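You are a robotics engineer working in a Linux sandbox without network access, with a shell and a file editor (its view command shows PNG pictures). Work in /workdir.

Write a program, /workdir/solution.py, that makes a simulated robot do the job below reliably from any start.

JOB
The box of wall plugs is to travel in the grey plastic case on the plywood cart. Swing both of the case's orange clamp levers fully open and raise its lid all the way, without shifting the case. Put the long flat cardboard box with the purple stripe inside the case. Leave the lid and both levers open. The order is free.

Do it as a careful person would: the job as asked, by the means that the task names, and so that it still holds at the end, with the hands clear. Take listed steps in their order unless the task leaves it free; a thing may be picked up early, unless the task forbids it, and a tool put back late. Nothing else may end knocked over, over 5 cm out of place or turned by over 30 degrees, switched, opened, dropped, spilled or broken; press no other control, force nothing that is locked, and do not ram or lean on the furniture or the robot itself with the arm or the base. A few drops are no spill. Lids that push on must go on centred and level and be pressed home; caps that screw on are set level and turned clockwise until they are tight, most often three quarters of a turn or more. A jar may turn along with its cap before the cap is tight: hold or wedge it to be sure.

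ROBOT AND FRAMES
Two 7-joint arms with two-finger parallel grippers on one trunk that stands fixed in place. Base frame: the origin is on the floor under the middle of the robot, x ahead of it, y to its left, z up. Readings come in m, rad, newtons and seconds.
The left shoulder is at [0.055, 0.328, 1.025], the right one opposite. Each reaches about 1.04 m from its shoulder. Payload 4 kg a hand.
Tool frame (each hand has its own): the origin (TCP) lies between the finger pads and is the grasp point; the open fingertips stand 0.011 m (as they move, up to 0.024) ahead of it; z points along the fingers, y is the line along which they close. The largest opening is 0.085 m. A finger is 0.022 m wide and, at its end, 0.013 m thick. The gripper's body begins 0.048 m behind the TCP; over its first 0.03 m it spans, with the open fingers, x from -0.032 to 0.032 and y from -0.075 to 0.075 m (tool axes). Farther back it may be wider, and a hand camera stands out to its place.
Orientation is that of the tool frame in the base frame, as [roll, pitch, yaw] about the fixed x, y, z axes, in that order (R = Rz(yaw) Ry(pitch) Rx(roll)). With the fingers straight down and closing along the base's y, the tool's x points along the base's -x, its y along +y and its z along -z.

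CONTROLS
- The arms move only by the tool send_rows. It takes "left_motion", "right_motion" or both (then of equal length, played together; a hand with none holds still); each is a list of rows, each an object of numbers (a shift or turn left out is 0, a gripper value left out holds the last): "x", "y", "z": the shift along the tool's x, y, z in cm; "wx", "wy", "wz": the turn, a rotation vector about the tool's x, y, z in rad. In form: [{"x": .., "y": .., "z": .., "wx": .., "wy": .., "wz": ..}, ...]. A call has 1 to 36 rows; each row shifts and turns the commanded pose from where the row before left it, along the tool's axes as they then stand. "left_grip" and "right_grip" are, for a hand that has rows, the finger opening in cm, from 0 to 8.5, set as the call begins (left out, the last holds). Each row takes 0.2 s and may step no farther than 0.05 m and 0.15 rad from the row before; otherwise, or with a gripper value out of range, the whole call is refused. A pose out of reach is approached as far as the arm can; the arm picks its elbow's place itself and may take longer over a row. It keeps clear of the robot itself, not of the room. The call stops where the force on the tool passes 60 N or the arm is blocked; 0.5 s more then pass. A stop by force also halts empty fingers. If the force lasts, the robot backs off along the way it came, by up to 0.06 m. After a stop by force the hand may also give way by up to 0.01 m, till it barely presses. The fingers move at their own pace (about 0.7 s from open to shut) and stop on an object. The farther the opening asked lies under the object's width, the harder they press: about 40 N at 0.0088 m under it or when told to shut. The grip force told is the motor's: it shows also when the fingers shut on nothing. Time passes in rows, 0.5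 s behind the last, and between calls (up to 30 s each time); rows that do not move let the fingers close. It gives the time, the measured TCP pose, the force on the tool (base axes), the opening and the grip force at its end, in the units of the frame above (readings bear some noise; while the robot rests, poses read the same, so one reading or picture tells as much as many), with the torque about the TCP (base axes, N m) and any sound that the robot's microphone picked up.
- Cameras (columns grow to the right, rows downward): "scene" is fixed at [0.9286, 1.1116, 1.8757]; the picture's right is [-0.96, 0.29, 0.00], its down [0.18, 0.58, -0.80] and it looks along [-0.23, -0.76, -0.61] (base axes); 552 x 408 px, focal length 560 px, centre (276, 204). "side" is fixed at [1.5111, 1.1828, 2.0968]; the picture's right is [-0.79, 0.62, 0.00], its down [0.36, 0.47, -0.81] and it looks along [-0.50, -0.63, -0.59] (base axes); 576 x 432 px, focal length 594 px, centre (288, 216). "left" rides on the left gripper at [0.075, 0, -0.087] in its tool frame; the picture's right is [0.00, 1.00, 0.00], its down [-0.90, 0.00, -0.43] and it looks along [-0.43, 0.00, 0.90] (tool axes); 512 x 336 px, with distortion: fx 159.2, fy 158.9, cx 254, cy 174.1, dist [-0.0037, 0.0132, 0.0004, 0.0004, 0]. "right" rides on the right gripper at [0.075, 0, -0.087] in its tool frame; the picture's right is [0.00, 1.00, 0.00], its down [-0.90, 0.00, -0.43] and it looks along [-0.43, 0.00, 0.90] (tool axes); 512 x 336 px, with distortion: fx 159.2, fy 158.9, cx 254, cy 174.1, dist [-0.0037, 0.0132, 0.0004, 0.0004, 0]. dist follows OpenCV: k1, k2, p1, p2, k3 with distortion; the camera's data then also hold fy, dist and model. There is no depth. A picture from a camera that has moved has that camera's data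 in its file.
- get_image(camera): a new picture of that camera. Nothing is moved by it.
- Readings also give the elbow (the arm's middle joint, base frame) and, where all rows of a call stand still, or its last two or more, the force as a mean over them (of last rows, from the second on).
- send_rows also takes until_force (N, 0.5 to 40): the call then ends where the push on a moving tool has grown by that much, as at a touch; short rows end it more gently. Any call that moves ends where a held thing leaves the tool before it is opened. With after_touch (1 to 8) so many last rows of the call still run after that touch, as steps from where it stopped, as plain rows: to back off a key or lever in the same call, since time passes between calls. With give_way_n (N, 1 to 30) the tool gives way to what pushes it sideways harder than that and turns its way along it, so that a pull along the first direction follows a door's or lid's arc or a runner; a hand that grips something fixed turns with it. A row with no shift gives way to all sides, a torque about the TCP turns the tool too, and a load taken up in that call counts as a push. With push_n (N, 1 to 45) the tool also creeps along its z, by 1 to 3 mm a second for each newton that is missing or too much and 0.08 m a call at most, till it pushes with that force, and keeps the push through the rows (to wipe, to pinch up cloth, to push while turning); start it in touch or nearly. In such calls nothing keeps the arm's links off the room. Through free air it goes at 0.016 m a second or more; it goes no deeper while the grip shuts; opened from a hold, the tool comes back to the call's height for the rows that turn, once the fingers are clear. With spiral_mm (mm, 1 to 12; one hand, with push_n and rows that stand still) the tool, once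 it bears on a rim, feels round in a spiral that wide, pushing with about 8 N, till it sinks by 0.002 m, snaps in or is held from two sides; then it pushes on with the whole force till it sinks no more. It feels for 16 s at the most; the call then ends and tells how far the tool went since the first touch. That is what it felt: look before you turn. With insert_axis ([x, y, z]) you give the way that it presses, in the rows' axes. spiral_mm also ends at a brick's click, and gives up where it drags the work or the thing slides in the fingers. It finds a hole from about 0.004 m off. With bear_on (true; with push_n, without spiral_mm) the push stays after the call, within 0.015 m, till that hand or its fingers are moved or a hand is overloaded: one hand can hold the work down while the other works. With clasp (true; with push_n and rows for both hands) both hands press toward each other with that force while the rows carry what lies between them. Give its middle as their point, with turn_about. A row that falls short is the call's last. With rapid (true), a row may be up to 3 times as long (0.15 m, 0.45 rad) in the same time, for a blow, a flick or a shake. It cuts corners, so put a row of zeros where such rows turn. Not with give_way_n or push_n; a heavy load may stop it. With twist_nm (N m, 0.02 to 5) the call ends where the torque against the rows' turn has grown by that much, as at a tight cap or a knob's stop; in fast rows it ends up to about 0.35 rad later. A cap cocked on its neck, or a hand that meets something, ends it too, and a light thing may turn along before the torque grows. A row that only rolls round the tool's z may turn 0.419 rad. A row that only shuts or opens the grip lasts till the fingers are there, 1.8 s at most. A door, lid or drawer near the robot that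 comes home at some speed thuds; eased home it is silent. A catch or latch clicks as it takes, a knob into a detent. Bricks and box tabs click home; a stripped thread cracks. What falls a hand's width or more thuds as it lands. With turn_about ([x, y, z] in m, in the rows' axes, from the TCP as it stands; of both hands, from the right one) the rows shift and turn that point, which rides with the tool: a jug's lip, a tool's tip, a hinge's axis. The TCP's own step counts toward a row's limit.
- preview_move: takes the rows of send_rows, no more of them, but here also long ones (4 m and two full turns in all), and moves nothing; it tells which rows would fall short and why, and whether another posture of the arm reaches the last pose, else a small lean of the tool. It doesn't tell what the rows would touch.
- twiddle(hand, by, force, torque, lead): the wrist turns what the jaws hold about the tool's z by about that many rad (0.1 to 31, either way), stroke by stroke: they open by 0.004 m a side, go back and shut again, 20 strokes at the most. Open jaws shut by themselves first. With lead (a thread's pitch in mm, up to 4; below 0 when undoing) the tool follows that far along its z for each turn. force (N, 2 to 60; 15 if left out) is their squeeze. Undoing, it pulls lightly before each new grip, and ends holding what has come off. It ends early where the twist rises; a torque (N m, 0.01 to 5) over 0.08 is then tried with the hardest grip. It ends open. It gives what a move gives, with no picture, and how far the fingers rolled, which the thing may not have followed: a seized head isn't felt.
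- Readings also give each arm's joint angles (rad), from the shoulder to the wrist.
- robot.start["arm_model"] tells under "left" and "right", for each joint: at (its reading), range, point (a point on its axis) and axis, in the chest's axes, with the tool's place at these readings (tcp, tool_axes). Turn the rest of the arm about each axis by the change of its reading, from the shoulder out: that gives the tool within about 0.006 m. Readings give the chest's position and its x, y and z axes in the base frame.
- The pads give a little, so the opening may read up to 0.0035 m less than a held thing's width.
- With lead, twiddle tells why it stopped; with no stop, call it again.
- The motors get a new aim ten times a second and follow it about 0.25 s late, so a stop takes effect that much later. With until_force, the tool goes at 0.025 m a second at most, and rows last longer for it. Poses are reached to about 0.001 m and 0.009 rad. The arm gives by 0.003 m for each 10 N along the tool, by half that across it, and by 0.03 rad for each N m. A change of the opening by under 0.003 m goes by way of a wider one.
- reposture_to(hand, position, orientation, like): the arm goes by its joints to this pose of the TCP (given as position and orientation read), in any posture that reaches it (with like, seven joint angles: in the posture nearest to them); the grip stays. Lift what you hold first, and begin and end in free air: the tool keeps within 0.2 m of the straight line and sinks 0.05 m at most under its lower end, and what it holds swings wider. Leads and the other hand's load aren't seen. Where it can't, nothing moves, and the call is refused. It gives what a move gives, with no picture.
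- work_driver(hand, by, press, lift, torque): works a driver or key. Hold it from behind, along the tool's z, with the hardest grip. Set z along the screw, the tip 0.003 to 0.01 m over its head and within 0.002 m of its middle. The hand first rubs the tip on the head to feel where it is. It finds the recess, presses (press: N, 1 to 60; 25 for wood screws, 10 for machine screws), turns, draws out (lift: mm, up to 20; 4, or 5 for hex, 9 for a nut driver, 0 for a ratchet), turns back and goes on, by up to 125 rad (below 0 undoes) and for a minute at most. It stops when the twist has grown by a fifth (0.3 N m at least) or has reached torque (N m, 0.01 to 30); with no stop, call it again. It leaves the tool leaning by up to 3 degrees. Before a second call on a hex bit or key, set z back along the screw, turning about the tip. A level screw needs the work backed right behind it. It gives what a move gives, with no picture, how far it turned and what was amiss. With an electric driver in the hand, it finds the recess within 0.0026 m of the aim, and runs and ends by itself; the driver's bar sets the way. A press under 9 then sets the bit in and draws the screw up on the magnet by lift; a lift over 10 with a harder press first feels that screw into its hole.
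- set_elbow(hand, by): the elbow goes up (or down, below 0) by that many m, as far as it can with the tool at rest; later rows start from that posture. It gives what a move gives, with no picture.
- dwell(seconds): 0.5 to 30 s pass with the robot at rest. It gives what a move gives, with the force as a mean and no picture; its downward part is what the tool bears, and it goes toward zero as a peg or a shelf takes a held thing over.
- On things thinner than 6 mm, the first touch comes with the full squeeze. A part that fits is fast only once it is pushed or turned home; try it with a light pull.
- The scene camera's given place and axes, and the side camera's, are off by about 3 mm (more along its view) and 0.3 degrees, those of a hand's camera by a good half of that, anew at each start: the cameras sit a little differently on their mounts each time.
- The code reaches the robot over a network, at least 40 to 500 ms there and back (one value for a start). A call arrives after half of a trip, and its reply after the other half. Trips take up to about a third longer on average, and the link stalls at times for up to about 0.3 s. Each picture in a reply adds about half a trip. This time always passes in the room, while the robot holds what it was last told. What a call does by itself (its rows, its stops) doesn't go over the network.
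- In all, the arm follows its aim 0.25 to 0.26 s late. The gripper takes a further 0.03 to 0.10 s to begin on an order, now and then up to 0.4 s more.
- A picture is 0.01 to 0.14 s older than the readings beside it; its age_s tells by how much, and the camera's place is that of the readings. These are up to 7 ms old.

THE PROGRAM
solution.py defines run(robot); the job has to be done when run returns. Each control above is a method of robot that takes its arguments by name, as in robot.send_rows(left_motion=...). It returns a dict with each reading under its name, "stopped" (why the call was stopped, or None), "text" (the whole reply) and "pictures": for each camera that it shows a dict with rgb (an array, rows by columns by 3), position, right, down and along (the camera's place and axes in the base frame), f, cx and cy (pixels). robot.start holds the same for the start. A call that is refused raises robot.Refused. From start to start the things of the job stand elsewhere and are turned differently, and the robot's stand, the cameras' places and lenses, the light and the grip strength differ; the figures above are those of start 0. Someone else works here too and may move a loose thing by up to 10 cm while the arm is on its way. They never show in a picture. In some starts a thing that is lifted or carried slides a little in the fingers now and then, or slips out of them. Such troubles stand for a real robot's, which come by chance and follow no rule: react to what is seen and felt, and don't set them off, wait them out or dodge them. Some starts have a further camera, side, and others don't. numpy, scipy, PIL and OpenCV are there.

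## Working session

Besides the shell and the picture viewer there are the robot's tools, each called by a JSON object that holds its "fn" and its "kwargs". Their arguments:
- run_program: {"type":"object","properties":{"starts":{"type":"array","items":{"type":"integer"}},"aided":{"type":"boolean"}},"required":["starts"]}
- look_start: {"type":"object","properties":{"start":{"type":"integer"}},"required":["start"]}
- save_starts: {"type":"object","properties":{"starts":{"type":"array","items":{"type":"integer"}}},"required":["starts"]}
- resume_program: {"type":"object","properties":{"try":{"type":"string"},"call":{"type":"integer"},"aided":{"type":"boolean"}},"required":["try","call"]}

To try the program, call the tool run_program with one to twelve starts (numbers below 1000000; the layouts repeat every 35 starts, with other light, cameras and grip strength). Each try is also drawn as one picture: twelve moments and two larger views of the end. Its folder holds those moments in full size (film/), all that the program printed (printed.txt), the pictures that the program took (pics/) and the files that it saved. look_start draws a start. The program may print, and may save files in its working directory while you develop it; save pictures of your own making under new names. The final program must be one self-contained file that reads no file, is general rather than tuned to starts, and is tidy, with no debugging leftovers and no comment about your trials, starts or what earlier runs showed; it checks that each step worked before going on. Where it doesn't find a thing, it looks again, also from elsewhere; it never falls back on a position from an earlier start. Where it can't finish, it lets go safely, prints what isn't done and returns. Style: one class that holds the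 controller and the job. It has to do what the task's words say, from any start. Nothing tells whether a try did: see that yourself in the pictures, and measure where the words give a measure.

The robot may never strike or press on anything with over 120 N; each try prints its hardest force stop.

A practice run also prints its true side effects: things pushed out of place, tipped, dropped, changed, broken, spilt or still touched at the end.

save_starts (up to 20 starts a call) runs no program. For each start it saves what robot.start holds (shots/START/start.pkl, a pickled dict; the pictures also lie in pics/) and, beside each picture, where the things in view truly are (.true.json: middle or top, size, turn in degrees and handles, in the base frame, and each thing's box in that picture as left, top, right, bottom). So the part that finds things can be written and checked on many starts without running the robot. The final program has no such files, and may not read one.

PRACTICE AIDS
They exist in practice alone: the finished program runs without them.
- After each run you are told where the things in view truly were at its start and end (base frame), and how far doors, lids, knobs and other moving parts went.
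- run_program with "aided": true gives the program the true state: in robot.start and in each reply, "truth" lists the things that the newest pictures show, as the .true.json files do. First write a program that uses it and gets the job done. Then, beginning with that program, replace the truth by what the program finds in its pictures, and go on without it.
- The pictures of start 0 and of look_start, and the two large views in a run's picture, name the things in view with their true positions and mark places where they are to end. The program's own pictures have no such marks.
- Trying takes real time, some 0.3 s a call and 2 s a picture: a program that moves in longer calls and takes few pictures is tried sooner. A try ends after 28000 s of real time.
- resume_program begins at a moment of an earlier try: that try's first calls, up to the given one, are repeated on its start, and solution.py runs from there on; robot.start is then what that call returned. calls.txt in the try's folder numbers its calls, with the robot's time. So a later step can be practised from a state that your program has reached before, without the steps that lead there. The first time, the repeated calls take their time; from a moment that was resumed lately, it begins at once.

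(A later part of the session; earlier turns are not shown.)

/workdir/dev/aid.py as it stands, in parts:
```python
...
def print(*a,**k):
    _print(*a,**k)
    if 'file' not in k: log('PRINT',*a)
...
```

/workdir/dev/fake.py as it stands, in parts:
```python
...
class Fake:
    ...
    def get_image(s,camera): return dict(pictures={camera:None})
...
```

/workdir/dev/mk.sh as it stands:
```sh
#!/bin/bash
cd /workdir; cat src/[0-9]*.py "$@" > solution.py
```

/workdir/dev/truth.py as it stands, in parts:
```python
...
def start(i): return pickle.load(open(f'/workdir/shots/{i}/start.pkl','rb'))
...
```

View /workdir/runs/036_start117/film.png

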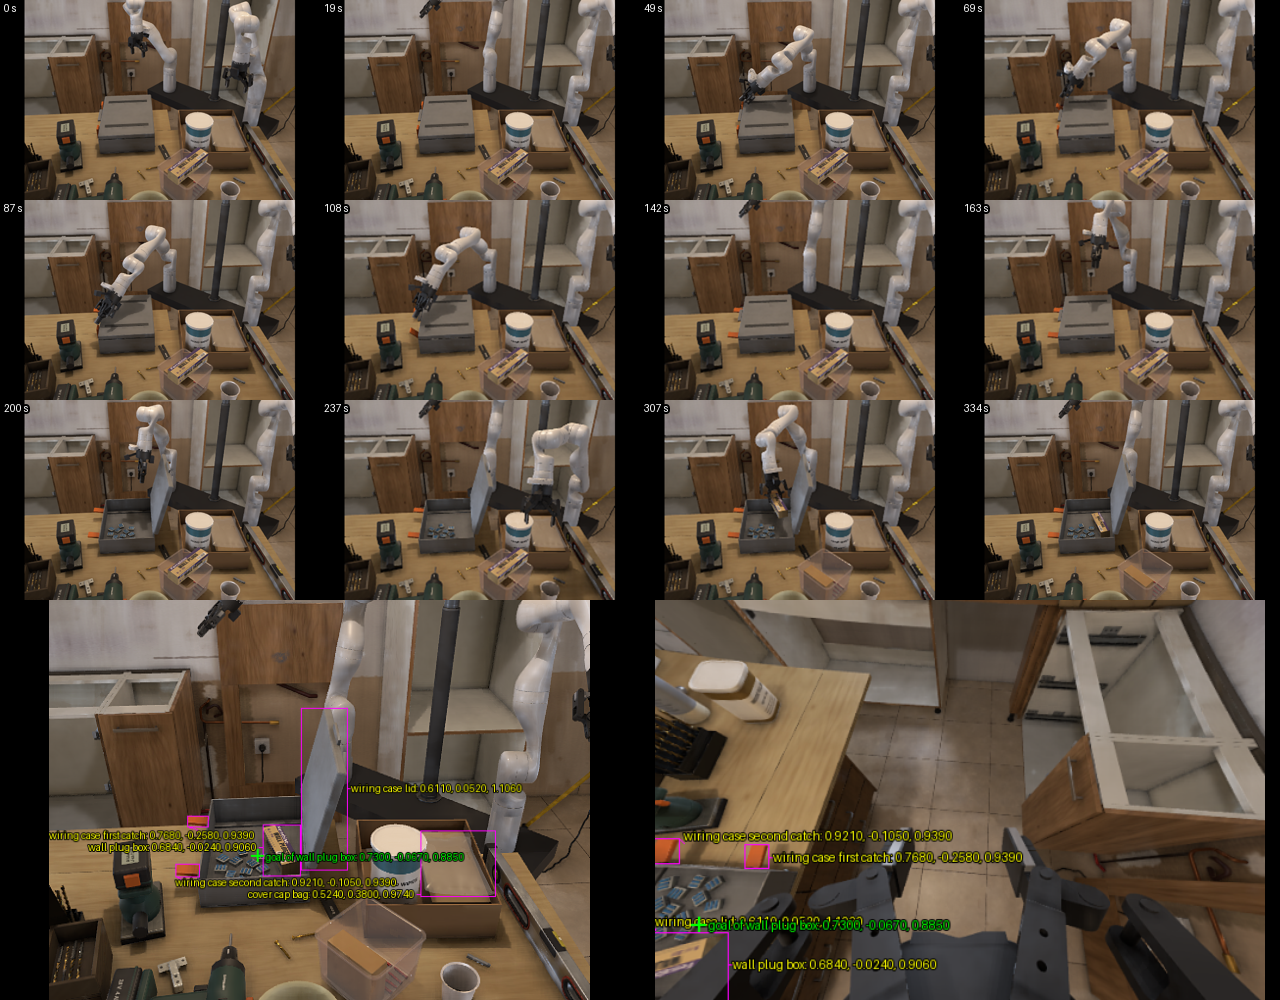

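```bash
cd /workdir && ls runs/036_start117 runs/036_start117/pics && cut -c1-260 runs/036_start117/calls.txt | sed -n 1,75p
```

```text
runs/036_start117:
calls.txt
film
film.png
pics
printed.txt
solution.py

runs/036_start117/pics:
000_left.json
000_left.png
000_right.json
000_right.png
000_scene.json
000_scene.png
000_side.json
000_side.png
007_scene.json
007_scene.png
011_right.json
011_right.png
015_right.json
015_right.png
020_right.json
020_right.png
021_scene.json
021_scene.png
029_right.json
029_right.png
034_right.json
034_right.png
035_scene.json
035_scene.png
044_right.json
044_right.png
045_scene.json
045_scene.png
053_right.json
053_right.png
058_right.json
058_right.png
059_scene.json
059_scene.png
070_right.json
070_right.png
076_scene.json
076_scene.png
080_right.json
080_right.png
086_right.json
086_right.png
091_right.json
091_right.png
101_right.json
101_right.png
102_scene.json
102_scene.png
108_left.json
108_left.png
113_left.json
113_left.png
118_left.json
118_left.png
122_left.json
122_left.png
124_left.json
124_left.png
131_left.json
131_left.png
135_right.json
135_right.png
141_right.json
141_right.png
149_right.json
149_right.png
151_scene.json
151_scene.png
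1 1.2 s send_rows
2 9.6 s reposture_to
3 11.0 s send_rows
4 19.3 s reposture_to
5 19.4 s get_image
6 22.8 s preview_move
7 30.0 s send_rows
8 30.1 s get_image
9 31.3 s preview_move
10 38.5 s send_rows
11 38.6 s get_image
12 42.0 s preview_move
13 46.0 s send_rows
14 48.9 s send_rows
15 49.0 s get_image
16 49.2 s get_image
17 51.6 s send_rows
18 54.2 s send_rows
19 55.4 s send_rows
20 56.8 s preview_move
21 61.6 s send_rows
22 61.7 s get_image
23 64.4 s preview_move
24 69.0 s send_rows
25 71.4 s send_rows
26 71.5 s get_image
27 71.7 s get_image
28 73.6 s send_rows
29 76.0 s send_rows
30 77.2 s send_rows
31 79.4 s preview_move
32 84.3 s send_rows
33 86.7 s send_rows
34 86.8 s get_image
35 86.9 s get_image
36 89.4 s send_rows
37 92.0 s send_rows
38 93.3 s send_rows
39 94.5 s preview_move
40 100.0 s send_rows
41 100.1 s get_image
42 102.9 s preview_move
43 107.6 s send_rows
44 110.3 s send_rows
45 110.4 s get_image
46 110.5 s get_image
47 112.3 s send_rows
48 114.5 s send_rows
49 115.7 s send_rows
50 120.1 s preview_move
51 122.4 s send_rows
52 126.3 s send_rows
53 128.8 s send_rows
54 129.7 s send_rows
55 129.8 s get_image
56 131.5 s send_rows
57 132.9 s send_rows
58 134.7 s send_rows
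59 142.4 s send_rows
60 142.5 s get_image
61 146.3 s preview_move
62 153.3 s send_rows
63 153.4 s get_image
64 154.4 s preview_move
65 158.9 s send_rows
66 163.1 s send_rows
67 163.9 s send_rows
68 164.0 s get_image
69 169.9 s preview_move
70 175.2 s send_rows
71 178.0 s send_rows
72 178.1 s get_image
73 179.9 s send_rows
74 181.8 s send_rows
75 188.4 s send_rows
```

```bash
cd /workdir && cat dev/aid.py dev/lg2.sh && dev/mk.sh dev/aid.py
```

```text
import time,sys,pickle
np.set_printoptions(suppress=True,precision=3,linewidth=200)
def log(*a):
    with open('log.txt','a') as f: print(*a,file=f)
def true_case(T):
    l=T['wiring case lid']; a=T['wiring case first catch']; b=T['wiring case second catch']
    v=unit(np.array(b['pivot'])-a['pivot']); u=np.array([v[1],-v[0],0.])
    m=(np.array(b['pivot'])+a['pivot'])/2
    if u@(m-l['pivot'])<0: u=-u
    d=m-l['pivot']; yaw=np.arctan2(u[1],u[0])+0.6*np.arcsin(np.cross(u,d/np.linalg.norm(d[:2]))[2])
    u=np.array([np.cos(yaw),np.sin(yaw),0]); c=(2*(m-0.137*u)+np.array(l['pivot'])+0.134*u)/3
    return pose([c[0],c[1],0.88],spin(yaw*Z))
def short(M): return '[%s|%s]'%(' '.join('%.1f'%v for v in 1000*M[:3,3]),' '.join('%.1f'%v for v in np.degrees(Rotation.from_matrix(M[:3,:3]).as_rotvec())))
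class Spy:
    """dev: logs each call"""
    def __init__(s,robot): s.r=robot; s.start=robot.start; s.Refused=robot.Refused; s.truth={}; s.note(robot.start); s.job=None; s.n=0
    def note(s,res):
        for t in res.get('truth') or []: s.truth[t['name']]=t
    def inject(s,name,kw,who): return None
    def state(s):
        T=s.truth; j=s.job
        try:
            b=T['wall plug box']; E=np.linalg.inv(j.case)@true_case(T)
            out=[[T[k]['now'] for k in('wiring case first catch','wiring case second catch','wiring case lid')],'C[%.1f %.1f %.1f]'%(*1000*E[:2,3],np.degrees(np.arctan2(E[1,0],E[0,0]))),b['centre'],b['yaw'],b['tilt']]
            if j.holder and j.grasp is not None: out+=['inhand',np.round(1000*(j.grasp@np.linalg.inv(j.tool(j.holder))@np.r_[b['centre'],1])[:3]).astype(int)]
            return out
        except KeyError: return ''
    def __getattr__(s,name):
        def call(**kw):
            who=[]; f=sys._getframe(1)
            while f and len(who)<3:
                if f.f_code.co_name not in('move','follow','view','<module>','<genexpr>','<listcomp>','run','wrapped'): who.append(f.f_code.co_name)
                f=f.f_back
            who='<'.join(who)
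            extra=[]
            if name=='send_rows':
                h='left' if 'left_motion' in kw else 'right'; j=s.job; T=j.aim[h]; P=[]
                for r in kw[h+'_motion']: T=T@pose([r['x']/100,r['y']/100,r['z']/100],spin([r['wx'],r['wy'],r['wz']])); P.append(T)
                P=np.array(P); o=OTHER[h]
                if len(j.postured)==2: extra=['arms%d'%(1000*clearance(np.concatenate([P[:,None]@j.hand_shape(h),arm_shape(SHOULDERS[h],P)[1]],1),np.concatenate([j.aim[o]@hand_blocks(j.opening[o]),j.arm_links(o)]),0.3).min())]
            try: res=s.inject(name,kw,who) or getattr(s.r,name)(**kw)
            except s.Refused as e: log('  REFUSED',name,who,e); raise
            s.note(res); j=s.job
            if name=='preview_move':
                if 'short' in res['text']: log('  preview',res['text'][:400])
            elif name=='get_image':
                s.n+=1
                pickle.dump(dict(pic=res['pictures'][kw['camera']],camera=kw['camera'],truth=dict(s.truth),who=who,readings={k:v for k,v in j.readings.items() if k!='pictures'},job={k:v for k,v in j.__dict__.items() if k not in('robot','readings')}),open('p%02d_%s.pkl'%(s.n,kw['camera']),'wb')); log('  pic',s.n,kw['camera'],who)
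            else:
                j.readings=res
                h=kw.get('hand') or ('left' if 'left_motion' in kw else 'right')
                T=j.tool(h); L=np.linalg.inv(j.case)@T
                sp,links,q=arm_shape(SHOULDERS[h],T[None]); el=links[0,0,:3,3]*2-SHOULDERS[h]
                snd=[l[:110] for l in res['text'].split('\n') if not l.startswith(('t:','left','right','chest'))]
                log('%5.1f'%res['t'],h[0],who,len(kw.get(h+'_motion',[])),np.round(L[:3,3]*1000).astype(int),'F',np.round(j.case[:3,:3].T@res[h+'_force'],1),'g%.0f/%.0fN'%(1000*res[h+'_finger_gap'],res[h+'_grasp_force']),'el%d'%(1000*np.linalg.norm(res[h+'_elbow']-el)),'sp%.0f'%(1000*sp[0]),*extra,*(['dev%.0f'%(1000*apart(T,P[-1])[0])] if name=='send_rows' else []),*(['OTHER_F',res[OTHER[h]+'_force']] if np.linalg.norm(res[OTHER[h]+'_force'])>3 else []),*s.state(),*snd)
            return res
        return call
def traced(name,show):
    f=globals()[name]
    def wrapped(*a,**k):
        t=time.process_time(); r=f(*a,**k)
        if sys._getframe(1).f_code.co_name not in('spot_box','measure_box','<genexpr>') or name not in('spot_box','fit_box'): log('    >',name,show(r,a),'%.1fs'%(time.process_time()-t))
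        return r
    globals()[name]=wrapped
for _n in('plan_drag','plan_push','plan_hook','plan_look','plan_place','plan_meeting'): traced(_n,lambda r,a:'%.1f'%r[0])
for _n in('plan_grasp','plan_offer'): traced(_n,lambda r,a:'%.1f (%d,%d)'%(r[0],1000*r[1][0,3],np.degrees(np.arccos(abs(r[1][0,2])))))
traced('plan_way',lambda r,a:'lack %d'%(1000*r[0]))
traced('spot_case',lambda r,a:'%.2f'%r[0]); traced('fit_edges',lambda r,a:'%.2f %s'%(r[0],short(r[1])))
traced('spot_box',lambda r,a:'%.2f %s'%(r[0],short(BENCH@r[1])))
traced('fit_box',lambda r,a:'%.2f %s'%(r[0],short(np.linalg.inv(a[1])@r[1])))
traced('measure_box',lambda r,a:'%.2f %s %s'%(r[0],short(BENCH@r[1]),'flat' if r[2][1,1]>0.023 else 'SIDE'))
for _n in('lever_angle','lid_angle'): traced(_n,lambda r,a:r)
traced('slide_between',lambda r,a:'%.2f %s'%(r[0],short(r[1])))
traced('case_contents',lambda r,a:len(r)-1)
_print=print
def print(*a,**k):
    _print(*a,**k)
    if 'file' not in k: log('PRINT',*a)
Dev=Job
def spied(robot):
    spy=Spy(robot); job=Dev(spy); spy.job=job; return spy,job
def run(robot):
    spied(robot)[1].run()
#!/bin/bash
# dev/lg2.sh RUN from-pattern to-pattern
cut -c1-260 /workdir/runs/$1/log.txt | sed -n "/$2/,/${3:-ZZZ}/p" | grep -v -e plan_way -e plan_look -e '^  pic' | sed -e 's/ el[0-9]* sp[-0-9]*//' -e 's/<[a-z_]*<[a-z_]* / /' -e 's/<[a-z_]* / /' -e 's/ stopped in row.*/ STOP/' -e 's/\[0\.[89][0-9]*, 0\.[34][0-9]*, 1\.026\] 175.0 0//' -e 's/\[80.0, [0-9.]*, 105.0\]//'
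```

{"fn": "run_program", "kwargs": {"starts": [117], "aided": true}}

```text
start 117: the program ran to its end; ended at 295 s after 103 calls; force stops 0; side effects: none; picture: runs/037_start117/film.png
truly, at the start (base frame, m): wiring case first catch middle [0.752, -0.241, 0.959], turned to 0.0 degrees (shut 0.0, open 80.0); wiring case second catch middle [0.904, -0.088, 0.959], turned to 0.0 degrees (shut 0.0, open 80.0); wiring case lid middle [0.731, -0.068, 0.978], turned to -0.0 degrees (shut 0.0, open 105.0); wall plug box middle [0.86, 0.407, 1.026], turned 175.0 degrees; cover cap bag middle [0.524, 0.38, 0.974]; hinge pack middle [0.511, 0.373, 0.921], turned -139.0 degrees; fittings carton middle [0.555, 0.322, 0.929], turned -139.0 degrees; lid middle [0.659, 0.317, 1.08], turned -135.0 degrees; shelf pin bag middle [0.543, 0.224, 0.901]; hand wipe tub middle [0.659, 0.317, 0.982], turned -135.0 degrees; spirit level middle [0.576, 0.654, 0.914], turned -132.0 degrees; wall plug middle [0.672, 0.544, 0.885], turned -85.0 degrees
truly, at the end (base frame, m): wiring case first catch middle [0.769, -0.258, 0.939], turned to 80.0 degrees (shut 0.0, open 80.0); wiring case second catch middle [0.921, -0.105, 0.939], turned to 80.0 degrees (shut 0.0, open 80.0); wiring case lid middle [0.611, 0.052, 1.106], turned to 105.0 degrees (shut 0.0, open 105.0); wall plug box middle [0.679, -0.027, 0.906], turned 62.0 degrees; wiring case top [0.73, -0.067, 0.885], turned 45.0 degrees; cover cap bag middle [0.524, 0.38, 0.974]
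truly, parts that move: wiring case first catch turns from 0 (shut) to 80 (open) degrees: 0 at the start, 0 to 80 on the way, 80 at the end; wiring case second catch turns from 0 (shut) to 80 (open) degrees: 0 at the start, 0 to 80 on the way, 80 at the end; wiring case lid turns from 0 (shut) to 105 (open) degrees: -0 at the start, -0 to 105 on the way, 105 at the end; sander switch slides from 0 (shut) to 14 (open) mm: 0 at the start, 0 to 0 on the way, 0 at the end; sander battery release key turns from 0 (shut) to 12 (open) degrees: -0 at the start, -0 to -0 on the way, -0 at the end; drill driver chuck turns from 0 (shut) to 360 (open) degrees: -0 at the start, -0 to -0 on the way, -0 at the end
The box is in the case; the lid and both levers are open.
```

```bash
cd /workdir && dev/lg2.sh 037_start117 plan_hook look_inside | head -30; cat > solution.py <<'E'
def run(robot):
    print(robot.start['text'])
    for c in ('right','scene'):
        r = robot.get_image(camera=c)
        for t in r.get('truth') or []:
            if 'case' in t['name']: print(c, t)
E
```

```text
    > plan_hook -46.8 2.3s
    > plan_hook -2.2 1.9s
132.0 r go 9 [113 -80 297] F [ 0.1  0.1 -0.7] g0/32N arms300 dev5 [80.0, 79.9, -0.0] C[1.7 0.7 0.2] 
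136.0 r go 16 [170 -56 153] F [-0.7 -0.7 -0.7] g75/0N arms300 dev2 [80.0, 79.9, -0.0] C[1.7 0.7 0.2] 
138.9 r go 4 [158 -24 120] F [-0.1  1.3  0.5] g75/0N arms300 dev2 [80.0, 79.9, -0.0] C[1.7 0.7 0.2] 
    > fit_edges 0.48 [9.0 -12.0 4.4|0.0 0.0 2.1] 0.2s
140.7 r raise_lid 4 [136 -25 119] F [-0.4 -0.4 -0.6] g75/0N arms300 dev0 [80.0, 79.9, -0.0] C[1.7 0.7 0.2] 
142.5 r raise_lid 6 [136 -27 141] F [-0.4 -1.3 -2.1] g75/1N arms300 dev2 [80.0, 79.9, 3.0] C[1.7 0.7 0.2] 
149.1 r raise_lid 30 [-207  -41  402] F [ 0.1 -0.1  0. ] g75/0N arms300 dev4 [80.0, 80.0, 102.9] C[1.7 0.7 0.2] 
152.0 r raise_lid 21 [-218  -42  402] F [ 0.3  0.7 -1. ] g75/0N arms300 dev14  C[1.7 0.7 0.2]  STOP
154.0 r raise_lid 7 [-201  -43  447] F [-0.4 -0.5  0.2] g75/0N arms300 dev2  C[1.7 0.7 0.2] 
160.1 r go 21 [ -25 -173  259] F [ 0.5 -0.2  0. ] g75/0N arms300 dev1  C[1.7 0.7 0.2] 
```

{"fn": "resume_program", "kwargs": {"try": "036_start117", "call": 57, "aided": true}}

```text
start 117: the program ran to its end; ended at 133 s after 2 calls; force stops 0; side effects: case elec lid is still touched; case elec lid was not taken as far as it goes; picture: runs/038_start117/film.png
truly, at the start (base frame, m): wiring case first catch middle [0.752, -0.241, 0.959], turned to 0.0 degrees (shut 0.0, open 80.0); wiring case second catch middle [0.904, -0.088, 0.959], turned to 0.0 degrees (shut 0.0, open 80.0); wiring case lid middle [0.731, -0.068, 0.978], turned to -0.0 degrees (shut 0.0, open 105.0); wall plug box middle [0.86, 0.407, 1.026], turned 175.0 degrees; cover cap bag middle [0.524, 0.38, 0.974]; hinge pack middle [0.511, 0.373, 0.921], turned -139.0 degrees; fittings carton middle [0.555, 0.322, 0.929], turned -139.0 degrees; lid middle [0.659, 0.317, 1.08], turned -135.0 degrees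; shelf pin bag middle [0.543, 0.224, 0.901]; hand wipe tub middle [0.659, 0.317, 0.982], turned -135.0 degrees; spirit level middle [0.576, 0.654, 0.914], turned -132.0 degrees; wall plug middle [0.672, 0.544, 0.885], turned -85.0 degrees
truly, at the end (base frame, m): wiring case first catch middle [0.768, -0.258, 0.939], turned to 80.0 degrees (shut 0.0, open 80.0); wiring case second catch middle [0.921, -0.105, 0.939], turned to 79.9 degrees (shut 0.0, open 80.0); wiring case lid middle [0.731, -0.067, 0.987], turned to 4.0 degrees (shut 0.0, open 105.0); wall plug box middle [0.86, 0.407, 1.026], turned 175.0 degrees; wire connector middle [0.783, -0.091, 0.892], turned 94.0 degrees; wire connector middle [0.745, -0.108, 0.892], turned 152.0 degrees; wiring case middle [0.73, -0.067, 0.922], turned 45.0 degrees; wire connector middle [0.831, -0.059, 0.892], turned -57.0 degrees; wire connector middle [0.795, -0.038, 0.892], turned -148.0 degrees; sander switch middle [1.003, -0.176, 0.985], slid to 0.0 (shut 0.0, open 0.014); wire connector middle [0.829, -0.023, 0.892], turned 89.0 degrees; sander battery middle [1.045, -0.124, 1.023], turned -123.0 degrees; orbital sander middle [1.056, -0.108, 0.939], turned -123.0 degrees; sander battery release key middle [1.079, -0.072, 1.023], turned to -0.0 degrees (shut 0.0, open 12.0); drill bit middle [1.178, -0.191, 0.945], turned 131.0 degrees; plastic packer middle [0.742, 0.191, 0.883], turned -120.0 degrees
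truly, parts that move: wiring case first catch turns from 0 (shut) to 80 (open) degrees: 0 at the start, 0 to 80 on the way, 80 at the end; wiring case second catch turns from 0 (shut) to 80 (open) degrees: 0 at the start, 0 to 79.9 on the way, 79.9 at the end; wiring case lid turns from 0 (shut) to 105 (open) degrees: -0 at the start, -0 to 4 on the way, 4 at the end; sander switch slides from 0 (shut) to 14 (open) mm: 0 at the start, 0 to 0 on the way, 0 at the end; sander battery release key turns from 0 (shut) to 12 (open) degrees: -0 at the start, -0 to -0 on the way, -0 at the end; drill driver chuck turns from 0 (shut) to 360 (open) degrees: -0 at the start, -0 to -0 on the way, -0 at the end
t: 132.8
left_position: [0.4006, 0.6222, 1.331]
left_orientation: [3.136, -0.806, 0.709]
left_force: [0.0, -0.2, 0.0]
left_torque: [0.0, -0.01, -0.04]
left_finger_gap: 0.0851
left_grasp_force: 0.1
left_joint angles: [-0.677, -0.171, 0.033, 1.398, -0.002, 1.107, 0.005]
left_elbow: [0.0008, 0.2927, 1.4423]
right_position: [0.8031, -0.1801, 1.0247]
right_orientation: [-2.211, -0.093, -0.339]
right_force: [0.6, -1.5, -1.6]
right_torque: [0.02, -0.04, 0.01]
right_finger_gap: 0.0756
right_grasp_force: 0.9
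right_joint angles: [-0.274, 0.986, -0.447, 0.813, -0.565, 1.105, -0.024]
right_elbow: [0.3954, -0.4284, 1.2563]
right joints allow a turn about the tool's z of: [3.142, -3.491]
chest position: [-0.0001, 0.0, 1.0249]
chest axes: [[1.0, 0.0, -0.0001], [0.0, 1.0, 0.0], [0.0001, 0.0, 1.0]]
right {'name': 'wiring case first catch', 'centre': [0.768, -0.258, 0.939], 'handles': [[0.782, -0.272, 0.942]], 'moves': 'turns', 'axis': [0.71, 0.71, 0.0], 'pivot': [0.752, -0.241, 0.935], 'now': 79.9, 'shut_open': [0.0, 80.0]}
right {'name': 'wiring case second catch', 'centre': [0.921, -0.105, 0.939], 'handles': [[0.935, -0.119, 0.942]], 'moves': 'turns', 'axis': [0.71, 0.71, 0.0], 'pivot': [0.904, -0.088, 0.935], 'now': 79.9, 'shut_open': [0.0, 80.0]}
right {'name': 'wiring case lid', 'centre': [0.731, -0.067, 0.987], 'handles': [[0.829, -0.165, 1.0]], 'moves': 'turns', 'axis': [-0.71, -0.71, 0.0], 'pivot': [0.636, 0.027, 0.977], 'now': 4.0, 'shut_open': [0.0, 105.0]}
right {'name': 'wiring case', 'centre': [0.73, -0.067, 0.922], 'size': [0.36, 0.26, 0.085], 'yaw': 45.0, 'tilt': 0, 'foot_top_z': [0.88, 0.965]}
scene {'name': 'wiring case first catch', 'centre': [0.768, -0.258, 0.939], 'handles': [[0.782, -0.272, 0.942]], 'moves': 'turns', 'axis': [0.71, 0.71, 0.0], 'pivot': [0.752, -0.241, 0.935], 'now': 80.0, 'shut_open': [0.0, 80.0]}
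scene {'name': 'wiring case second catch', 'centre': [0.921, -0.105, 0.939], 'handles': [[0.935, -0.119, 0.942]], 'moves': 'turns', 'axis': [0.71, 0.71, 0.0], 'pivot': [0.904, -0.088, 0.935], 'now': 79.9, 'shut_open': [0.0, 80.0]}
scene {'name': 'wiring case lid', 'centre': [0.731, -0.067, 0.987], 'handles': [[0.829, -0.165, 1.0]], 'moves': 'turns', 'axis': [-0.71, -0.71, 0.0], 'pivot': [0.636, 0.027, 0.977], 'now': 4.0, 'shut_open': [0.0, 105.0]}
scene {'name': 'wiring case', 'centre': [0.73, -0.067, 0.922], 'size': [0.36, 0.26, 0.085], 'yaw': 45.0, 'tilt': 0, 'foot_top_z': [0.88, 0.965]}
```

```bash
cd /workdir && dev/mk.sh && md5sum solution.py dev/final_candidate_036.py
```

```text
9afd7104065e8208d3f614bbc8bdcd71  solution.py
9afd7104065e8208d3f614bbc8bdcd71  dev/final_candidate_036.py
```

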